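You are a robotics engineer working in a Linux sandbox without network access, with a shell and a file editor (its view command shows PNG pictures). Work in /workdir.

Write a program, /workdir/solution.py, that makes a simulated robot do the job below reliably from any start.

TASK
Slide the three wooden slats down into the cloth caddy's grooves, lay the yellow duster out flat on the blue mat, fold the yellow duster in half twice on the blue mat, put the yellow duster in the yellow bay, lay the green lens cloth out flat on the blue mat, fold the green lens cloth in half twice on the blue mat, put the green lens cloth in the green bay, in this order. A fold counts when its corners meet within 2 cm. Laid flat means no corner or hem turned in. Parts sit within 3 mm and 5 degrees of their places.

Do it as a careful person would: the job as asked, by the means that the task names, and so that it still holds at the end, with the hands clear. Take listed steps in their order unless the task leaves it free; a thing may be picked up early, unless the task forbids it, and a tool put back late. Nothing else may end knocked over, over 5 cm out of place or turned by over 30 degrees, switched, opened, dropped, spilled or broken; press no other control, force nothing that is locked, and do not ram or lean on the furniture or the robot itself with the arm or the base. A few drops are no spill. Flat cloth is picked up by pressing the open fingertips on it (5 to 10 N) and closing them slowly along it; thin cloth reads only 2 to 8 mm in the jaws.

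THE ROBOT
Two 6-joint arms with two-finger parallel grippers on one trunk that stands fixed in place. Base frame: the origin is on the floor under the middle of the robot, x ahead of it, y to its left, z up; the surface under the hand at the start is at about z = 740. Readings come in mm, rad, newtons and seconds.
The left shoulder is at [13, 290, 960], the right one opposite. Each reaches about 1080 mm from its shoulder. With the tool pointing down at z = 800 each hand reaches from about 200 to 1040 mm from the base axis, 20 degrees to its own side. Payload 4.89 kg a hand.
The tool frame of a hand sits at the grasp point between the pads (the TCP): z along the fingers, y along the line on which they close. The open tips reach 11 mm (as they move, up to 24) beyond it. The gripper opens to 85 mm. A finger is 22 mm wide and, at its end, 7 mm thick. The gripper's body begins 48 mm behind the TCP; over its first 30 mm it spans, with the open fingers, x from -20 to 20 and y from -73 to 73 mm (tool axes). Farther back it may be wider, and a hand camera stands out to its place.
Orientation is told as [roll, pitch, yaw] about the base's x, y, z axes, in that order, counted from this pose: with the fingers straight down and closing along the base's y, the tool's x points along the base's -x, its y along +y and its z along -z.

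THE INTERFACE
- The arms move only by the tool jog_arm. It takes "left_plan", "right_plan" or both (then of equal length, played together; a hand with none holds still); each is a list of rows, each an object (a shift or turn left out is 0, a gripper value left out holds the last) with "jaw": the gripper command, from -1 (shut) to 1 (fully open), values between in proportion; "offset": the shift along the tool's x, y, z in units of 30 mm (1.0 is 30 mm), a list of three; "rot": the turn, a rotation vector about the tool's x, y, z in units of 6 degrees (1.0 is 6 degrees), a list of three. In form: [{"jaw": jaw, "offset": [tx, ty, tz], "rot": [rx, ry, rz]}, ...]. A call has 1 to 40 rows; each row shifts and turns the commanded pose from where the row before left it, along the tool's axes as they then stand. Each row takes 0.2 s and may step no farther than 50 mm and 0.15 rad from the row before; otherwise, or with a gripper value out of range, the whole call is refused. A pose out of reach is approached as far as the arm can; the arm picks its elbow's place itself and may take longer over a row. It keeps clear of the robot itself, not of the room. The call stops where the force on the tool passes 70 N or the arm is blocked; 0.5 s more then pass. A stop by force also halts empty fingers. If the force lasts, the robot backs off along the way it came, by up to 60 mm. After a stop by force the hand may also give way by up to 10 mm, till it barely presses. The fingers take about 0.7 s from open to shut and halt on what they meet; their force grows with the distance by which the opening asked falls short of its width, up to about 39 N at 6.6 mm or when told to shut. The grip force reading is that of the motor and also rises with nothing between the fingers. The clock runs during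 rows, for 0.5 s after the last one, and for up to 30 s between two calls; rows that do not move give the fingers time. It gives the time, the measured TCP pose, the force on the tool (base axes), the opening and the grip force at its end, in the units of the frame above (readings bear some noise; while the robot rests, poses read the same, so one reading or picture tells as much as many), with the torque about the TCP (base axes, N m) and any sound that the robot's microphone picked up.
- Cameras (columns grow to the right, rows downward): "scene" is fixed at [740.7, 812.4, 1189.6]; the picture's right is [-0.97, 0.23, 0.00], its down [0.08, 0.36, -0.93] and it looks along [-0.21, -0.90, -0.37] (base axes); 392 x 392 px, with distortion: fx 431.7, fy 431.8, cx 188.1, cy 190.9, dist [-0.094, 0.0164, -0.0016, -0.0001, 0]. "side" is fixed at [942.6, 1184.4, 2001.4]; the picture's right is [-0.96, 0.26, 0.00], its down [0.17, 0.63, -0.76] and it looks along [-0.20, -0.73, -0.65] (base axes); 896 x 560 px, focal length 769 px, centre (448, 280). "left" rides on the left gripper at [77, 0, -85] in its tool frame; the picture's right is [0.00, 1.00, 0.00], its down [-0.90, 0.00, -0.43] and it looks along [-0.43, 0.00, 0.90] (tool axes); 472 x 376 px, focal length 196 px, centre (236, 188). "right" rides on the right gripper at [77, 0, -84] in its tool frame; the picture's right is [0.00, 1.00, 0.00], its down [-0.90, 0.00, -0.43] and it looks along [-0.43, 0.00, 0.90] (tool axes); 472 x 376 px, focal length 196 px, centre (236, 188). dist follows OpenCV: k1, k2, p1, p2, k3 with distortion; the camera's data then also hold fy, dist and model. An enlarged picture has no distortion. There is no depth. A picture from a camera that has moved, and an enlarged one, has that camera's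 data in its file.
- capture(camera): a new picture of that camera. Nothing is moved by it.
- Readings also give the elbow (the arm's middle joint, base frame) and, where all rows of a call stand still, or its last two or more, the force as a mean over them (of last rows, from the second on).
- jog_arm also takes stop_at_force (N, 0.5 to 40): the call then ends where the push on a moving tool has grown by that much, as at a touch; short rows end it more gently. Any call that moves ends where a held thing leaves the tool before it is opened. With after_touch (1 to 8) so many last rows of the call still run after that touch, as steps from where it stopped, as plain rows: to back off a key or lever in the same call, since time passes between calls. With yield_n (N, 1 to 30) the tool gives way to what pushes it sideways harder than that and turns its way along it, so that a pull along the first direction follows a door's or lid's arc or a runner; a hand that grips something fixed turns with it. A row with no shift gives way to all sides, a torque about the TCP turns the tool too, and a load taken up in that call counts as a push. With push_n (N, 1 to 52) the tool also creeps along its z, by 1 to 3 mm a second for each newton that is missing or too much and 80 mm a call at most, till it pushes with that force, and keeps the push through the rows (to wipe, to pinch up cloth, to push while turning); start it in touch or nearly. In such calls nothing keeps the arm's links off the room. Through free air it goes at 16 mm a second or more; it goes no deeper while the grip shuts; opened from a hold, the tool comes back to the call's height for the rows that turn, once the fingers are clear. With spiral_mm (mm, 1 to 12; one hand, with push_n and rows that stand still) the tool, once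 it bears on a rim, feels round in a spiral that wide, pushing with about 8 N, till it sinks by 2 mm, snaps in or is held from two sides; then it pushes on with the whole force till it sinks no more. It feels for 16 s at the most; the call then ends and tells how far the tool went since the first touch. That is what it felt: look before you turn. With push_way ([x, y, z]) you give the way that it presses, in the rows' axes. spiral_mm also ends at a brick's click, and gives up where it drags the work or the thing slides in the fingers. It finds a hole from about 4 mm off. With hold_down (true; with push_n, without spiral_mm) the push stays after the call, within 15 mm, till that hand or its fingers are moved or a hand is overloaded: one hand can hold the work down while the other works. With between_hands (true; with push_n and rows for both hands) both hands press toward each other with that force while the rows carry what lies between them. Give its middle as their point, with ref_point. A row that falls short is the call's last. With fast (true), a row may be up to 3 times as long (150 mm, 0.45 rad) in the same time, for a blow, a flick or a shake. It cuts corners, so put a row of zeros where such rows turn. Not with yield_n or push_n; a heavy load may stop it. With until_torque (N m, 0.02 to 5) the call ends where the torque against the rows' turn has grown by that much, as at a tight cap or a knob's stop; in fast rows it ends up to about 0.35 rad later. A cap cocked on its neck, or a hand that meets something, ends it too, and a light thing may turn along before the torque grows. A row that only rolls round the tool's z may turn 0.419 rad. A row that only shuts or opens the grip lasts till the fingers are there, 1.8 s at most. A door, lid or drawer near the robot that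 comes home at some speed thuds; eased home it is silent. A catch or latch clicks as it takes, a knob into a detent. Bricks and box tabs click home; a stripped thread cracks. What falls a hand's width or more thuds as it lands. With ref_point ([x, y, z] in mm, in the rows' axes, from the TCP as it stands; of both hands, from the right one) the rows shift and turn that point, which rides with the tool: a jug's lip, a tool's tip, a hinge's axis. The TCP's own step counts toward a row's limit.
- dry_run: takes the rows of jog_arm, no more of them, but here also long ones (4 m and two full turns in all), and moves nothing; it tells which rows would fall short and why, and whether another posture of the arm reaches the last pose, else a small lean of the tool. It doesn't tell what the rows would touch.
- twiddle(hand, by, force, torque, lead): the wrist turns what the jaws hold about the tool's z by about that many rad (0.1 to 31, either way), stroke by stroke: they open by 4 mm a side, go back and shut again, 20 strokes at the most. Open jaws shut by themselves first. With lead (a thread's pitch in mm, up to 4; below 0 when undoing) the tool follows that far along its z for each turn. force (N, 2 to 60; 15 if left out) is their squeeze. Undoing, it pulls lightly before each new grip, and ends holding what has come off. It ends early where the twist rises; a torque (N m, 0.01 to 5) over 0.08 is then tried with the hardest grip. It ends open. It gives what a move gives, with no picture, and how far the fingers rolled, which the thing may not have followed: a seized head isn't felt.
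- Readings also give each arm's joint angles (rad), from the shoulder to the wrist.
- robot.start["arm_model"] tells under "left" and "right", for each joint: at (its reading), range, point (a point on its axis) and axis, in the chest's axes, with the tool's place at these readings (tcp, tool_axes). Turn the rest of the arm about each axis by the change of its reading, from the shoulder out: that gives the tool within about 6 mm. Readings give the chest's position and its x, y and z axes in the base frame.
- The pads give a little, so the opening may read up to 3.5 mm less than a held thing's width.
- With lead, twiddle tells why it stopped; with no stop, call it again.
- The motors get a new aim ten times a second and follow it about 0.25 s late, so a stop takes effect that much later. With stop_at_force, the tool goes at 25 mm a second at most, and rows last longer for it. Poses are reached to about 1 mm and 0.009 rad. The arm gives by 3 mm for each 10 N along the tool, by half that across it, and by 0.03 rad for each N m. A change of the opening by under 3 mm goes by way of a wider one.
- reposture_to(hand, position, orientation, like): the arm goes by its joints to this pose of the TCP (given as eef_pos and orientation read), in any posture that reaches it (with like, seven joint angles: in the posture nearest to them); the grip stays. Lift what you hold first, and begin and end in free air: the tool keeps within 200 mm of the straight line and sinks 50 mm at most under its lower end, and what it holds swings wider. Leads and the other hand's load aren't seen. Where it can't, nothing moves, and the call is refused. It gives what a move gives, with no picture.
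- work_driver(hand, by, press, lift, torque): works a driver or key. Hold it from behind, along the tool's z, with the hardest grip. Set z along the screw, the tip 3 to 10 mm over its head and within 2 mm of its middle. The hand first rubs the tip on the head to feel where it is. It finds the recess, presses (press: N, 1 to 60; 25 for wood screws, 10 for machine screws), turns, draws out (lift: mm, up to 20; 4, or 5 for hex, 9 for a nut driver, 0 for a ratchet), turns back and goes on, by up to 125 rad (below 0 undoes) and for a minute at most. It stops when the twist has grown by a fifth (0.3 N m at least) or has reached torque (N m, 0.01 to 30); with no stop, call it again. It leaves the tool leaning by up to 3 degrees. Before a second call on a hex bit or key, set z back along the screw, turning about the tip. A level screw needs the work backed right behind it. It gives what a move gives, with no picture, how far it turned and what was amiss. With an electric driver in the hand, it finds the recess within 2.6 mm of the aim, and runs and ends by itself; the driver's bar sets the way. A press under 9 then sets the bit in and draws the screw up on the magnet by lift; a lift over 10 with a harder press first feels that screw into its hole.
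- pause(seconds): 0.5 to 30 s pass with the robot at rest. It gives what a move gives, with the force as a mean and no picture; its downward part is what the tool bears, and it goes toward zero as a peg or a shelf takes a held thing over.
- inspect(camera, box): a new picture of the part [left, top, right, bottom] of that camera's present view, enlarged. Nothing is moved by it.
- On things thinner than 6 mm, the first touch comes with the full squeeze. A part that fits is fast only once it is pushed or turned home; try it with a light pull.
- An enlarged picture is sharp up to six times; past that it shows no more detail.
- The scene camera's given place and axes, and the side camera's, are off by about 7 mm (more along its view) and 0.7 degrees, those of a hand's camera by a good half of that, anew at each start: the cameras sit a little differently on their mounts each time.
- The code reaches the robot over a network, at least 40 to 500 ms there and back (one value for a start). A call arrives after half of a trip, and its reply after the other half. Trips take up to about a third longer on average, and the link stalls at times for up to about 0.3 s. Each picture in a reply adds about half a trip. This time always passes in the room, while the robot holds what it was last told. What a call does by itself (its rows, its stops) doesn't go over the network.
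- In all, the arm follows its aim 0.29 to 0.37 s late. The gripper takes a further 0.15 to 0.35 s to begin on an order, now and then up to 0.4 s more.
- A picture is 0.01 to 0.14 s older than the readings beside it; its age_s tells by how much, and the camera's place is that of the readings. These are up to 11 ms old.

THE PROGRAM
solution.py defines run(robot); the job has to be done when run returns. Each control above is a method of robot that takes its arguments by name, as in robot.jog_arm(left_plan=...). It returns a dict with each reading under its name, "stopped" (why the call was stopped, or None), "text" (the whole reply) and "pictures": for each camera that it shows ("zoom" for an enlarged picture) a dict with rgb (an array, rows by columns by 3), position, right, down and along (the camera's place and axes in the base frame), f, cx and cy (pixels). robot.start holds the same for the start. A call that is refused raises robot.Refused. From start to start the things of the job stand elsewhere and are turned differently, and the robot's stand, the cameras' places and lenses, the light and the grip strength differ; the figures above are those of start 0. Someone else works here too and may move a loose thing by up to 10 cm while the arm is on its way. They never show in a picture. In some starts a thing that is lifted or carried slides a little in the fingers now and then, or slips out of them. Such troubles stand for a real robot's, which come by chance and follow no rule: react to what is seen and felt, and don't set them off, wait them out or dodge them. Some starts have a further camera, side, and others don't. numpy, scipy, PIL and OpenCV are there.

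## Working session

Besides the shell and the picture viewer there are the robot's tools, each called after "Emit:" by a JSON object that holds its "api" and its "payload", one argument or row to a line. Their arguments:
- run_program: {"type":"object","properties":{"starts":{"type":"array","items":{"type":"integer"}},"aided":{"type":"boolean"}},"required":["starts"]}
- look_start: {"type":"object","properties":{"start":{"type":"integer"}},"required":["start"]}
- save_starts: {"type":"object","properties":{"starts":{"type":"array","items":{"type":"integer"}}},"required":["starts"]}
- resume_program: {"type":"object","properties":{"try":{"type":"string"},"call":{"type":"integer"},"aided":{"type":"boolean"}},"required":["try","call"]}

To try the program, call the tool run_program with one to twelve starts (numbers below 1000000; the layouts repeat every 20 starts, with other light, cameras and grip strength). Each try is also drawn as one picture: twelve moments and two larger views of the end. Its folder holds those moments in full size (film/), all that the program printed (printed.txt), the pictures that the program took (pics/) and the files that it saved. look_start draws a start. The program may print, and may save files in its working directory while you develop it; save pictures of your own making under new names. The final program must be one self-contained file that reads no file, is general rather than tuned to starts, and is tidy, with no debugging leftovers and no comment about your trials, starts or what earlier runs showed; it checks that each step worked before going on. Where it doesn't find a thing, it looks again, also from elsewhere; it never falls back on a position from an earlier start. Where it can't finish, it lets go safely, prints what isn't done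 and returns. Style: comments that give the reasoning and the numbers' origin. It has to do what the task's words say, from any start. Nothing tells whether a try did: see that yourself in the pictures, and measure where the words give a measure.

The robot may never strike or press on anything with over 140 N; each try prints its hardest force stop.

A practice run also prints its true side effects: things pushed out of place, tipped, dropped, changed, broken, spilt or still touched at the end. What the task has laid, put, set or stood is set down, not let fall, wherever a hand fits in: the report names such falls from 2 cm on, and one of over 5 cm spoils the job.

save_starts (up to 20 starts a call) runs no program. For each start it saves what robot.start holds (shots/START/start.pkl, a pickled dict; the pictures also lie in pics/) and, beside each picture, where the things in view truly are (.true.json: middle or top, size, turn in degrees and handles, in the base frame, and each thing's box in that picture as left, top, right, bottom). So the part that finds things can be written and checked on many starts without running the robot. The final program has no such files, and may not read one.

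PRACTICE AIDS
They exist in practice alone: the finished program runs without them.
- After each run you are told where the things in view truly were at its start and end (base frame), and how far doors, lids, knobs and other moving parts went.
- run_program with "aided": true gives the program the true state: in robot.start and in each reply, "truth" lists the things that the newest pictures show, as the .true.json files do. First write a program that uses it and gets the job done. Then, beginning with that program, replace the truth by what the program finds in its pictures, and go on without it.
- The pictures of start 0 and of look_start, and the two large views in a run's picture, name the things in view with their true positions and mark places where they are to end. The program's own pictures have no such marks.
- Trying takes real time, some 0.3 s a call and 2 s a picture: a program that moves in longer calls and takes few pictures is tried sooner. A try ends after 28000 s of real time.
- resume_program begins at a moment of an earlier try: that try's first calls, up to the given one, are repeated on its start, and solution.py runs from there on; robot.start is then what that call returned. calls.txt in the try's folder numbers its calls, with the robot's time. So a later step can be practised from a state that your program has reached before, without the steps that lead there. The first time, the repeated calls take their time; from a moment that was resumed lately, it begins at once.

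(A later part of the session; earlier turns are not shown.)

View /workdir/v/m.png

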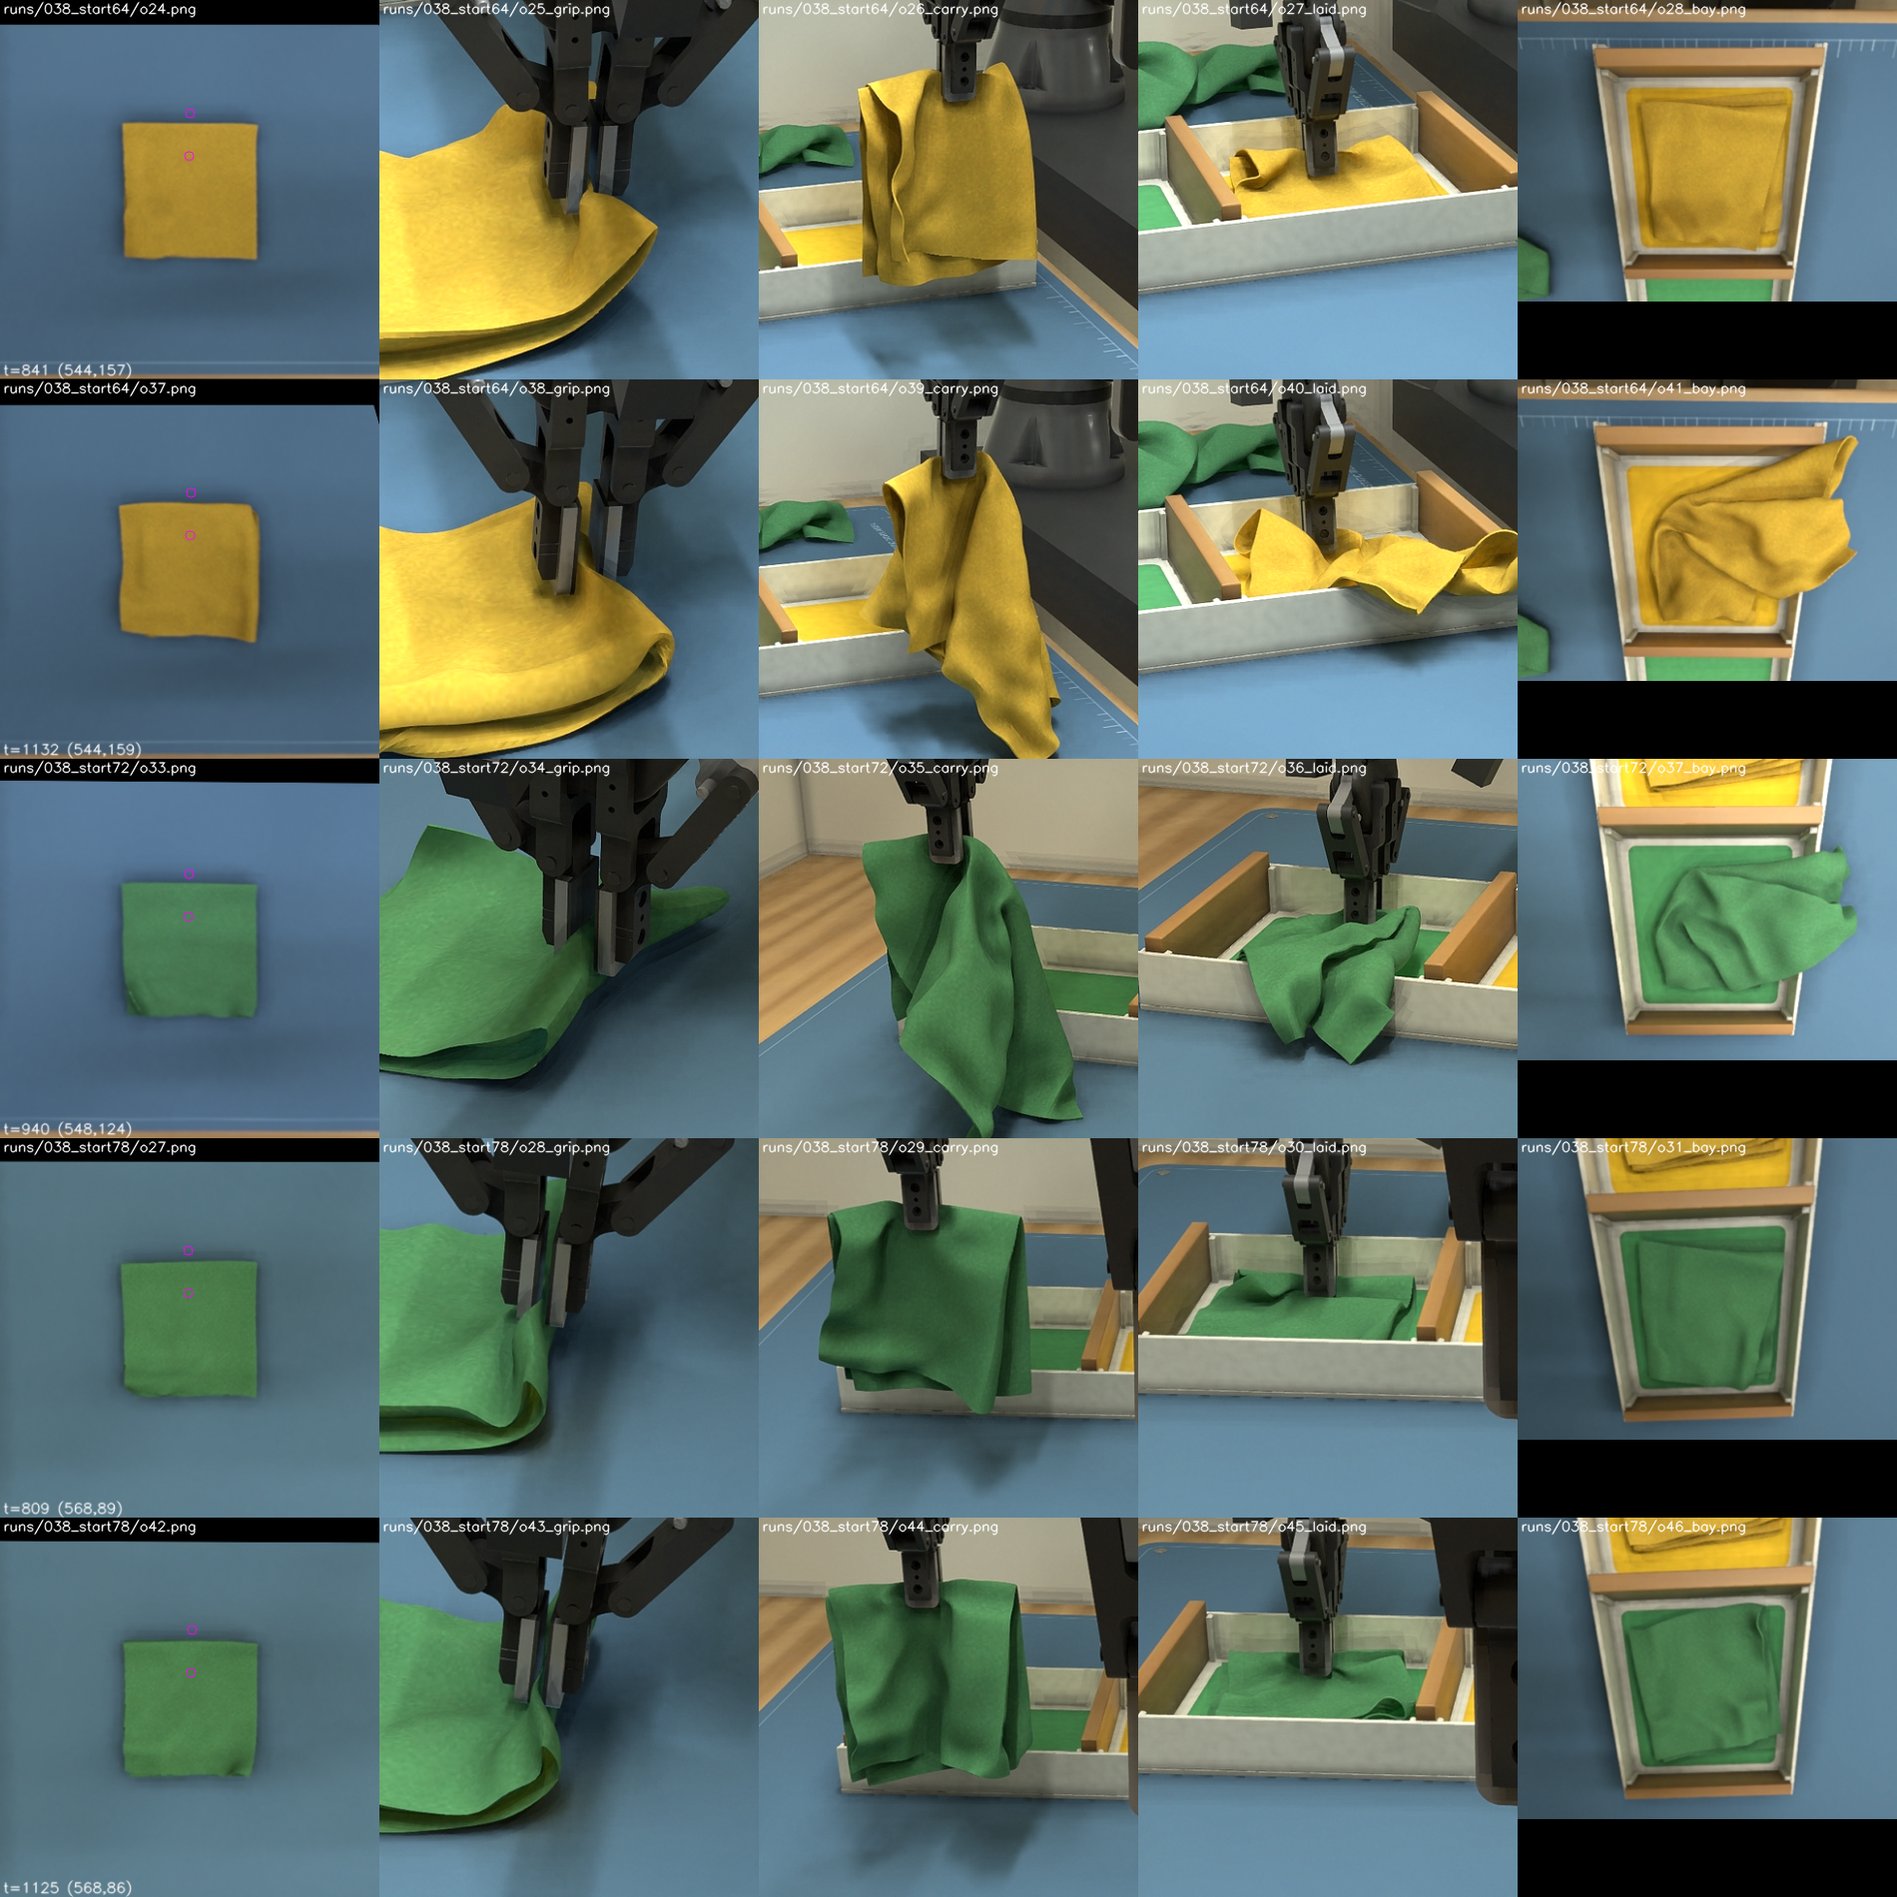

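```bash
cd /workdir; ls; wc -l src/*.py; cat src/i_hold.py
```

```text
__pycache__
dbl.py
dev.py
ears.py
ev.py
f2.py
f2s.py
fake.py
last.sh
lc.sh
lg.sh
lint.py
log.txt
mk.sh
mont.py
pics
probe.pkl
runs
shots
solution.py
src
src_v1
src_v2
src_v3
src_v4
src_v5
src_v6
src_v7
start0
stats.py
t1.py
t10.py
t11.py
t12.py
t13.py
t14.py
t15.py
t16.py
t17.py
t18.py
t19.py
t2.py
t20.py
t21.py
t22.py
t23.py
t3.py
t4.py
t5.py
t6.py
t7.py
t8.py
t9.py
tips.py
ups.py
ups2.py
v
   220 src/a_base.py
   169 src/b_vision.py
   116 src/c_things.py
   171 src/d_arms.py
    97 src/e_site.py
     1 src/exp15.py
    28 src/exp16.py
     6 src/exp17.py
     6 src/exp18.py
    31 src/exp19.py
     9 src/exp20.py
     9 src/exp21.py
    25 src/exp22.py
    62 src/exp23.py
     5 src/exp24.py
   196 src/f_slat_sight.py
   353 src/g_slat_work.py
   167 src/h_outline.py
   222 src/i_hold.py
   312 src/j_cloth.py
   268 src/k_fold.py
    93 src/z_trace.py
  2566 total


# ---------------------------------------------------------------- holding cloth

PINCH_GAP = 32.0                    # gathers a ridge 16 mm high
HEM_STRIP = 6.0                     # the cloth under the outer fingertip, which is 7 mm thick
PINCH_N, FIRM_N = 7.0, 10.0         # the task names 5 to 10 N; several layers get the most
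SMOOTH_N = 4.0                      # enough for a fingertip to take the cloth along
HOVER = 35.0
APPROACH_Z = 880.0                  # the fingertips then pass over a heap of cloth and over the caddy
# Empty jaws read 0.3 mm at most, a pinched layer 1.5 to 2.6 mm and two layers up to 6.2 mm.
HELD, ONE_LAYER, TWO_LAYERS, PLEATED = 0.6, 1.25, 2.65, 6.8
LEANS = (0.0, 0.17, -0.17, 0.3, -0.3, 0.42, -0.42)
LOOSE_LEAN = 0.3                    # on loose hems the fingertips press with a corner, at the very edge


class Nip:
    """A place to pinch. The inner finger stays at `xy` and the outer one comes toward it along
    `closing`, so that the rest of the cloth isn't pulled. `inward` is square to the edge being held.
    The hand comes down from `swoop` aside. A nip is `loose` where two hems lie free on each other.
    The shut jaws have to read within `thickness`."""

    def __init__(self, xy, closing, inward=None, gap=PINCH_GAP, force=PINCH_N):
        self.xy, self.closing = np.array(xy, float), unit(closing)
        self.inward = self.closing if inward is None else unit(inward)
        self.gap, self.force = gap, force
        self.swoop, self.loose, self.thickness = np.zeros(2), False, (ONE_LAYER, FULL_OPEN)

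    def fingertips(self):
        return self.xy + 3.5 * self.closing, self.xy - (self.gap + 3.5) * self.closing


class Hold:
    """One hand or two on an edge of cloth. The edge is square to `angle`, with the left hand at its
    left end and `middle` between the fingertips. Each hand has a twist from closing along `angle`
    and a lean that keeps both fingertips level; `pitch` leans both wrists along `angle`."""

    def __init__(self, middle, angle, span, twist, lean, pitch=0.0):
        self.middle, self.angle, self.span = np.array(middle, float), angle, span
        self.twist, self.lean, self.pitch = twist, lean, pitch

    def but(self, **changes):
        return Hold(**{**vars(self), **changes})

    def at_height(self, height):
        return self.but(middle=at(self.middle, TABLE_Z + height))

    def toward(self, goal, s):
        def mix(a, b):
            return {h: mix(a[h], b[h]) for h in a} if isinstance(a, dict) else a + s * (b - a)
        return Hold(**{name: mix(value, vars(goal)[name]) for name, value in vars(self).items()})

    def pose(self, hand):
        """With no twist the camera is on the outside; a lean is toward the camera."""
        outward = self.angle + SIDE[hand] * math.pi / 2
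        camera = outward + self.twist[hand]
        axes = tool_axes(camera + math.pi, self.lean[hand] * way(camera))
        return on_tips(self.middle + at(way(outward) * self.span / 2, 0),
                       turn(at(left_of(way(self.angle)), 0) * self.pitch) @ axes)

    def poses(self):
        return {hand: self.pose(hand) for hand in self.twist}

    def open_poses(self, nips):
        return {hand: self.pose(hand).moved(at(-nip.closing * nip.gap / 2, 0)) for hand, nip in nips.items()}


def between(holds, parts):
    return [a.toward(b, (k + 1) / parts) for a, b in zip(holds, holds[1:]) for k in range(parts)]


class ClothHands:
    """Pinches, carries and lets go of cloth."""

    def __init__(self, site):
        self.site, self.arms = site, site.arms
        self.hold = self.nips = self.outer = self.open_poses = None

    def clear_of_caddy(self, pose, gap):
        """What of the fingers is lower than the caddy's top has to be outside it or inside a bay."""
        caddy = self.site.caddy
        local = np.array([(i * wide, j * (gap / 2 + thick), SHUT_TIP - height)
                          for i in (1, -1) for j in (1, -1) for height, wide, thick in FINGER_SHAPE])
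        points = pose.p + local @ pose.axes.T
        outside = (caddy.distance(points) > 6) | (points[:, 2] > FLOOR_Z + SLAT_HIGH + 4)
        bay = min((caddy.bay(YELLOW), caddy.bay(GREEN)), key=lambda middle: norm(middle - pose.p[:2]))
        along, across = np.abs((points[:, :2] - bay) @ np.array([caddy.along, caddy.across]).T).T
        inside = (along < BAY / 2 - 3) & ((across < BAY / 2 - 2) | (points[:, 2] > RIM_Z + 3))
        return bool(outside.all() or np.all(outside | inside) and caddy.distance(pose.p) < 0)

    def possible(self, holds, gap=PINCH_GAP):
        rolls = {}
        for hold in holds:
            poses = hold.poses()
            for hand, pose in poses.items():
                roll = Posture(hand, pose).roll
                if (not self.arms.can(hand, pose) or abs(roll - rolls.get(hand, roll)) > math.pi
                        or not self.clear_of_caddy(pose, gap)):
                    return False
                rolls[hand] = roll
            if len(poses) == 2 and Posture("left", poses["left"]).gap_to(Posture("right", poses["right"])) < 12:
                return False
        return len(rolls) == 2 or self.arms.best_rest(other(hand), [hold.pose(hand) for hold in holds])[1] > 15

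    def holds_for(self, nips):
        """The ways to take these nips that the arms allow, the plainest first: each hand's nip, and the hold."""
        two, options = len(nips) == 2, []
        for hands in ([HANDS, HANDS[::-1]] if two else [("left",), ("right",)]):
            by_hand = dict(zip(hands, nips))
            line = by_hand["left"].xy - by_hand["right"].xy if two else left_of(nips[0].inward)
            angle = wrap(heading(line) - math.pi / 2)
            if two and abs(angle) > 1.7:    # the arms would cross
                continue
            middle = at(np.mean([nip.xy for nip in nips], axis=0), TABLE_Z)
            for flips in itertools.product((0.0, math.pi), repeat=len(nips)):
                twist = {h: wrap(heading(by_hand[h].closing) - angle, math.pi) + flip for h, flip in zip(hands, flips)}
                allowed = [[LOOSE_LEAN * math.cos(flip)] if nip.loose else LEANS[:5 if two else 7]
                           for nip, flip in zip(nips, flips)]
                for leans in itertools.product(*allowed):
                    hold = Hold(middle, angle, norm(line) * two, twist, dict(zip(hands, leans)))
                    cost = 3 * np.square(leans).sum() + 0.05 * sum(flips)
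                    cost += 0.2 * abs(angle) if two else norm(middle - ARM_FOOT[hands[0]]) / 1500
                    options.append((cost, by_hand, hold))
        options.sort(key=lambda option: option[0])
        return ((by_hand, hold) for _, by_hand, hold in options
                if all(self.arms.can(h, pose, pose.at_height(APPROACH_Z)) for h, pose in hold.open_poses(by_hand).items())
                and self.possible([hold, hold.at_height(80)], 2 * nips[0].gap))

    def go(self, holds, speed, **options):
        """Carries the hold through these. Returns why it stopped, or None."""
        path = between([self.hold] + list(holds), 3)
        self.hold = path[-1]
        return self.arms.move({h: [step.pose(h) for step in path] for h in self.hold.twist}, speed=speed, **options)

    def holding(self):
        return all(self.arms.opening(hand) > HELD for hand in self.nips)

    def missed(self):
        """The nips at which the jaws don't hold what they should."""
        return [nip for h, nip in self.nips.items() if not nip.thickness[0] < self.arms.opening(h) < nip.thickness[1]]

    def hover(self, nips, hold, path=()):
        self.nips, self.hold = nips, hold
        self.open_poses = hold.open_poses(nips)
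        self.outer = {h: -np.sign(pose.axes[:2, 1] @ nips[h].closing) for h, pose in self.open_poses.items()}
        self.arms.travel({h: pose.moved(at(nips[h].swoop, HOVER)) for h, pose in self.open_poses.items()}, APPROACH_Z,
                         gaps={h: nips[h].gap for h in nips}, aside=True,
                         later=[step.pose(h) for step in path for h in nips])

    def press(self, force):
        arms = self.arms
        arms.move({h: pose.raised(4) for h, pose in self.open_poses.items()}, speed=60)
        # A lighter push creeps down more slowly.
        arms.play({h: [arms.aim[h]] * (3 if force >= PINCH_N else 5) for h in self.nips}, push_n=force)

    def work_jaws(self, gaps, force):
        """Takes the jaws through these gaps, pressing down, while the inner fingers stay where they are.
        A ridge that gives way between them is told as a slip, which is no reason to stop."""
        arms = self.arms
        while all(gaps.values()):
            sideways = {h: self.outer[h] * unit(at(arms.aim[h].axes[:, 1], 0)) for h in gaps}
            poses = {h: [arms.aim[h].moved(sideways[h] * (gap - arms.gap[h]) / 2) for gap in gaps[h]] for h in gaps}
            if SLIPPED not in (arms.play(poses, gaps, push_n=force) or ""):
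                return
            gaps = {h: rest[arms.row + 1:] for h, rest in gaps.items()}

    def pinch(self):
        """Presses the open fingertips on the cloth, shuts them slowly and lifts a little. Tells whether all hold.
        Fingertips drag only the upper of two loose layers. That hand lags by two rows, so that the ridge which
        its partner raises, where the layers are joined, has brought the lower one up by then."""
        force = max(nip.force for nip in self.nips.values())
        self.press(force)
        # The gripper takes a step of under 3 mm by way of a wider opening, so no step is smaller.
        steps = int(min(nip.gap for nip in self.nips.values()) / 3.2)
        lag = {h: 2 * nip.loose for h, nip in self.nips.items()}
        rows = np.arange(1, steps + max(lag.values()) + 4)
        self.work_jaws({h: list(np.interp(rows - lag[h], (0, steps), (nip.gap, 0))) for h, nip in self.nips.items()}, force)
        before = [self.arms.opening(h) for h in self.nips]  #dev
        if not self.missed():
            self.go([self.hold.but(middle=self.hold.middle + 20 * UP)], speed=60)
        note("pinched", list(self.nips), before, [self.arms.opening(h) for h in self.nips])  #dev
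        [shot(self.arms, h, "up", (96, 140, 376, 260)) for h, nip in self.nips.items() if nip.loose]  #dev
        return not self.missed()

    def smooth_out(self, spread=0.0):
        """The pinch backward: the outer fingers draw the ridges flat, going farther where a lift has drawn
        more cloth in. With `spread` the hands then move apart by so much, since a taut hem can't stay turned in."""
        arms = self.arms
        lifted = self.hold.middle[2] > TABLE_Z + 10
        if lifted:
            self.go([self.hold.at_height(5)], speed=60)
        arms.play({h: [arms.aim[h]] * 3 for h in self.nips}, push_n=SMOOTH_N)
        rows = np.arange(1, 11)
        self.work_jaws({h: list(np.interp(rows, (0, 8), (0, nip.gap + (12 if lifted else 2))))
                        for h, nip in self.nips.items()}, SMOOTH_N)
        if spread:
            self.draw_apart(spread)
        self.withdraw()

    def draw_apart(self, distance, tow=(0.0, 0.0)):
        arms, shift = self.arms, left_of(way(self.hold.angle)) * distance / 2
        arms.move({h: arms.aim[h].moved(at(SIDE[h] * shift + tow, 0)) for h in HANDS}, speed=20, still=1, push_n=SMOOTH_N)

    def let_go(self):
        self.arms.jaws(dict.fromkeys(self.nips, PINCH_GAP))
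        self.withdraw()

    def withdraw(self):
        """Straight up. Cloth can cling to shut fingertips, so these part on the way."""
        arms = self.arms
        arms.move({h: [arms.aim[h].raised(15), arms.aim[h].raised(70)] for h in self.nips}, speed=100,
                  gaps={h: max(arms.gap[h], 14.0) for h in self.nips})

    def stretch(self, most):
        """Draws the hands apart till the cloth is taut, and eases it by its stretch (about 1 N a mm)."""
        arms = self.arms
        self.go([self.hold.but(span=most)], speed=9, stop_at_force=3)
        left, right = (arms.aim[h].backed(-SHUT_TIP).p for h in HANDS)
        pull = (arms.force("right") - arms.force("left")) @ unit(left - right) / 2
        self.hold = self.hold.but(span=norm(left - right))
        note("stretched", round(self.hold.span), round(pull, 1))  #dev
        self.go([self.hold.but(span=self.hold.span - max(pull, 0.0) - 4)], speed=60)
```

```bash
cd /workdir; cat src/k_fold.py
```

```text
# ---------------------------------------------------------------- folding and putting away

FOLD_GAP = 38.0                     # gathers a ridge that stands clear of the fingertips
LIGHT_N = 2.5                       # the harder two layers are pressed, the more the mat holds the lower one back
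CREASE_PITCH = 0.5                  # tips the held crease forward, so that it lies down when let go
MEET = 18.0                         # of the 20 mm within which corners must meet; the rest is the look's error
STOW_INSET = 30.0                   # this much of a packet's edge is clamped: more lets a layer slide out
STOW_PITCH = -0.12                  # keeps the outer finger on the mat, under the lowest layer


class ClothWork(Flattening):
    """The whole job for one cloth."""

    fold_misses = 0

    def is_folded(self, outline, quad, folds):
        """Whether an outline is that of a cloth folded so often, with its corners together. Corners that
        miss each other across a fold add half of that to the width; along a fold they add all of it.
        The crease's ends are rounder than corners. A packet's outline can be right while a layer is
        turned back, which shows as shading inside it."""
        short, long = sorted((quad.sides[0::2], quad.sides[1::2]), key=np.mean)
        across = np.abs(2 * short - CLOTH_SIDE).max()
        along = max(long.max() - CLOTH_SIDE, 0.0) if folds == 1 else np.abs(2 * long - CLOTH_SIDE).max()
        rumpled = np.sum(outline.shading[outline.depth > 14] > 2.0) if folds == 2 else 0
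        gaps = np.roll(quad.corner_gaps, -quad.hem_toward(self.ahead))
        note("folded", folds, quad.sides, gaps, quad.hem_gaps, round(quad.excess), round(quad.skew), rumpled, "miss", round(math.hypot(across, along)))  #dev
        return (math.hypot(across, along) < MEET and long.min() > CLOTH_SIDE / folds - 16 and rumpled < 900
                and np.all(gaps < (18, 18, 11, 11)) and quad.hem_gaps.max() < 11 and quad.excess < 7)

    def crease_nips(self, outline, quad, k, second):
        """The two ends of the line that halves hems k and k + 2."""
        closing, nips = quad.along[k], []
        for hem in (k, k + 2):
            middle, inward = quad.hem_middle(hem), quad.inward[hem]
            near = outline.rim[np.argsort(np.linalg.norm(outline.rim - middle, axis=1))[:25]]
            loose = second and bool(inward @ self.ahead > 0)
            place = middle + (np.median((near - middle) @ inward) + SIDE_INSET + loose) * inward
            nip = Nip(place + FOLD_GAP / 2 * closing, closing, inward, FOLD_GAP)
            if second:
                nip.force, nip.loose, nip.thickness = LIGHT_N, loose, (TWO_LAYERS, PLEATED)
            nips.append(nip)
        return nips

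    def fold_plans(self, outline, quad, second):
        """The first fold is laid down turned by some 40 degrees, so that the second one too runs
        from one hand to the other."""
        if second:
            hems, angles = [int(np.argmax(quad.sides[:2]))], (0.0, -0.4, 0.4, -0.8, 0.8)
        else:
            hems, angles = sorted((0, 1), key=lambda k: -abs(quad.along[k, 0])), (-0.7, -0.45, 0.7, 0.0)
        for k in hems:
            wanted = self.crease_nips(outline, quad, k, second)
            half = (quad.sides[k] + quad.sides[k + 2]) / 4
            drop = half - FOLD_GAP / 2
            for nips, hold in itertools.islice(self.holds_for(wanted), 5):
                for angle, forward in itertools.product(angles, (-1, 1)):
                    ahead = forward * way(angle)
                    down = slope(hold.but(angle=angle), self.spot + ahead * (half / 2 - 8), ahead, drop, CREASE_PITCH)
                    path = [hold.at_height(drop + 30)] + down
                    if self.has_room(down[1], hold.span / 2 + SIDE_INSET) and self.possible(between([hold] + path, 2)):
                        yield nips, hold, path, ahead

    def fold(self, outline, quad, second=False):
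        """Pinches the cloth along the line of the fold and lifts it: the halves hang down face to face with
        their corners together, and are laid down as one. No hem is gripped, so none gets turned in.
        Tells whether it was laid down; the half that leads ends underneath."""
        plan = next(self.fold_plans(outline, quad, second), None)
        if plan is None:
            note("NO FOLD PLAN")  #dev
            return False
        nips, hold, path, ahead = plan
        note("fold", second, int(FOLD_GAP), hold.angle, hold.twist, hold.lean, path[-1].angle, ahead)  #dev
        if not self.take(outline, nips, hold, path):
            return False
        self.go(path[:2], speed=110)
        self.go(path[2:], speed=100)
        note("LOST") if not self.holding() else None  #dev
        self.near, self.ahead = self.spot, ahead
        self.arms.jaws(dict.fromkeys(nips, 14.0))
        self.go([self.hold.at_height(20), self.hold.at_height(60).but(pitch=0.0)], speed=70)
        return True

    def fold_twice(self, outline, quad):
        """Folds the flat cloth. Returns the look at the packet, or None if it must be laid out again."""
        if not self.fold(outline, quad):
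            self.fold_misses += 1
            if self.fold_misses % 3 == 0:
                self.turn_over(*self.look(), False)
            return None
        outline, quad = self.look()
        for _ in range(4):
            # A ridge left by a pinch shortens the long sides, and would keep the corners from meeting.
            for side in (-self.ahead, self.ahead):
                k = quad.hem_toward(side)
                if (4 < CLOTH_SIDE - quad.sides[k] < 60 and abs(quad.sides[k - 1] - CLOTH_SIDE / 2) < 12
                        and self.draw_taut(outline, quad, k)):
                    outline, quad = self.look()
            if not self.is_folded(outline, quad, 1):
                break
            laid = self.fold(outline, quad, second=True)
            outline, quad = self.look()
            if laid:
                if self.is_folded(outline, quad, 2):
                    return outline, quad
                break
        self.peel(outline, quad, quad.hem_toward(-self.ahead))
        return None

    def stow_plans(self, quad):
        """By the middle of the last crease, which holds all layers together: the outer finger comes along
        the mat and shoves the edge up against the inner one. Hanging, the layers splay, and lowered straight
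        into the bay they would land apart. So the packet trails in over a long wall, which draws them out."""
        caddy = self.site.caddy
        bay = caddy.bay(self.colour)
        k = quad.hem_toward(self.ahead)
        nip = Nip(quad.hem_middle(k) + STOW_INSET * quad.inward[k], quad.inward[k], gap=STOW_INSET + 8, force=FIRM_N)
        length = (quad.sides[k - 1] + quad.sides[k - 3]) / 2
        drop, wall = length - STOW_INSET + 8, -CADDY_WIDE / 2
        # Forth from the bay's middle, and height over its floor; the wall's top is at 36.
        stages = ((wall - 95, drop + 70), (wall - 90, drop + 25), (wall - 75, drop + 2), (wall, 60),
                  (wall / 2, 34), (0, 16), (length / 2 - STOW_INSET + 4, 10))
        ways = sorted((caddy.across, -caddy.across), key=lambda ahead: ahead @ (self.spot - bay))
        holds = sorted(self.holds_for([nip]), key=lambda pair: (max(map(abs, pair[1].lean.values())) > 0.2, "left" in pair[0]))
        for ahead, (nips, hold), lean, turns in itertools.product(ways, holds, (0.0, 0.1, -0.1), (0, 1, -1)):
            angle = hold.angle + wrap(heading(-ahead) - hold.angle) + 2 * math.pi * turns
            turned = hold.but(angle=angle, lean=dict.fromkeys(nips, lean))
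            path = [hold.at_height(drop + 74)]
            path += [turned.but(middle=at(bay + ahead * forth, FLOOR_Z + height)) for forth, height in stages]
            path[-1] = path[-1].but(pitch=-0.18)
            if self.possible(between([hold] + path, 3), gap=18):
                yield nips, hold.but(pitch=STOW_PITCH), path, ahead, drop

    def bay_points(self, half, cell):
        caddy = self.site.caddy
        steps = np.arange(-half, half + 1, cell)
        xy = caddy.bay(self.colour) + steps[:, None, None] * caddy.along + steps[None, :, None] * caddy.across
        return np.dstack([xy, np.full(xy.shape[:2], FLOOR_Z)])

    def carry_to_bay(self, outline, quad):
        """Tells whether the packet was let go in its bay."""
        caddy = self.site.caddy
        self.site.see_caddy((caddy.bay(self.colour) - caddy.middle) @ caddy.along, 300, (self.colour,))
        plan = next(self.stow_plans(quad), None)
        if plan is None:
            raise Trouble("no hand reaches both it and its bay")
        nips, hold, path, ahead, drop = plan
        hand, = nips
        note("stow", hold.angle, hold.twist, hold.lean, path[-1].angle, path[-1].lean)  #dev
        if not self.take(outline, nips, hold, path):
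            return False
        spy(self.arms, "scene", self.hold.middle, 70, "grip")  #dev
        self.go(path[:2], speed=130)
        spy(self.arms, "scene", path[1].middle - UP * 70, 130, "carry")  #dev
        # Liner and cloth have one colour; any other below the hand means that the caddy was moved.
        label = self.arms.look(hand).classes_at(self.bay_points(60, 10))
        over_bay = np.mean(np.isin(label, (self.colour, UNSEEN, OTHER))) > 0.8
        note("over bay", np.bincount(label.ravel(), minlength=7), self.arms.opening(hand))  #dev
        if over_bay:
            self.go(path[2:], speed=80)
            spy(self.arms, "scene", path[-1].middle - at(ahead * 40, 0), 130, "laid")  #dev
        else:
            ahead = self.ahead
            self.go(path[:1] + slope(hold, hold.middle[:2], ahead, drop), speed=100)
        held = self.holding()
        self.arms.jaws({hand: 18.0})
        # Going on a little, the inner finger lays the edge flat that was shoved up.
        self.go([self.hold.but(middle=self.hold.middle + at(ahead * forth, up))
                 for forth, up in ((6, 4), (18, 18), (18, 70))], speed=60)
        self.near, self.ahead = self.near if held else None, ahead
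        return over_bay and held

    def lies_in_bay(self):
        """Its outline must still be a packet's. The edge that was held keeps a dent and a bulge; in the
        rest, a layer that is turned back shows as a sharp edge."""
        caddy = self.site.caddy
        bay = caddy.bay(self.colour)
        view = self.arms.look_at(at(bay, FLOOR_Z), 330, ("right",))
        outline = outline_in_bay(view, self.colour, caddy)
        keepview(view, np.zeros((0, 3)), "", "bay")  #dev
        dump(dict(view=vars(view), caddy=(caddy.middle, caddy.angle), colour=self.colour, ahead=self.ahead))  #dev
        if outline is None:
            return False
        quad = Quad(outline)
        k = quad.hem_toward(self.ahead)
        loose = (outline.depth > 12) & ((outline.grid.points(0)[..., :2] - quad.hem_middle(k)) @ quad.inward[k] > 45)
        edges = np.sum(outline.shading[loose] > 4.0)
        share = outline.area / (CLOTH_SIDE / 2) ** 2
        beyond = np.abs((outline.rim - bay) @ np.array([caddy.along, caddy.across]).T).max() - BAY / 2
        note("IN BAY", round(beyond), round(share, 2), edges, *(np.roll(a, -k).round() for a in (quad.sides, quad.corner_gaps, quad.hem_gaps)), round(quad.skew), true_cloth(self.colour))  #dev
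        return (beyond < 8 and 0.87 < share < 1.15 and edges < 150 and quad.corner_gaps.max() < 20
                and np.delete(quad.hem_gaps, k).max() < 18 and quad.skew < 14)

    def fetch_from_bay(self):
        """Takes a cloth that came undone in its bay back to the work place."""
        caddy = self.site.caddy
        for aside in (0, 25, -25):
            nip = Nip(caddy.bay(self.colour) + aside * caddy.along + 22 * caddy.across, caddy.across, gap=44.0, force=FIRM_N)
            plans = ((nips, hold, self.lay_path(nips, hold, CLOTH_SIDE, False)) for nips, hold in self.holds_for([nip]))
            nips, hold, plan = next((plan for plan in plans if plan[2] is not None), (None,) * 3)
            note("FETCH", plan is not None)  #dev
            if plan is not None:
                self.hover(nips, hold.at_height(CADDY_FLOOR + 12), plan[0])
                got = self.pinch()
                if got:
                    self.go(plan[0], speed=130)
                self.let_go()
                if got:
                    self.near = self.spot
                    return
        self.near = None

    def stow(self, outline, quad):
        """Tells whether the packet lies in its bay, folded as it was."""
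        for _ in range(3):
            if self.carry_to_bay(outline, quad):
                if self.lies_in_bay():
                    return True
                break
            if self.near is None:
                break
            outline, quad = self.look()
            if not self.is_folded(outline, quad, 2):
                self.peel(outline, quad, quad.hem_toward(-self.ahead))
                return False
        else:
            return False
        self.fetch_from_bay()
        return False

    def run(self):
        """Whatever goes wrong on the way, the cloth is laid out again and the steps are taken in order."""
        for tries_left in (2, 1, 0):
            try:
                while True:
                    packet = self.fold_twice(*self.lay_flat())
                    if packet and self.stow(*packet):
                        return
            except Trouble as trouble:  #dev
                note("TROUBLE", trouble)  #dev
                if not tries_left:  #dev
                    raise  #dev
                self.arms.clear_hands()  #dev
                self.near = None  #dev
            except Trouble:
                if not tries_left:
                    raise
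                self.arms.clear_hands()
                self.near = None


def run(robot):
    arms = Arms(robot)
    site = Site(arms)
    steps = [("the slats", SlatWork(site)), ("the yellow duster", ClothWork(site, YELLOW)),
             ("the green lens cloth", ClothWork(site, GREEN))]
    try:
        site.locate()
        while steps:
            steps[0][1].run()
            print("Done:", steps.pop(0)[0])
    except Trouble as trouble:
        print(f"Not done: {', '.join(name for name, _ in steps)} ({trouble})")
    try:
        arms.clear_hands()
    except Trouble as trouble:
        print(f"The hands aren't back in their places ({trouble})")
```

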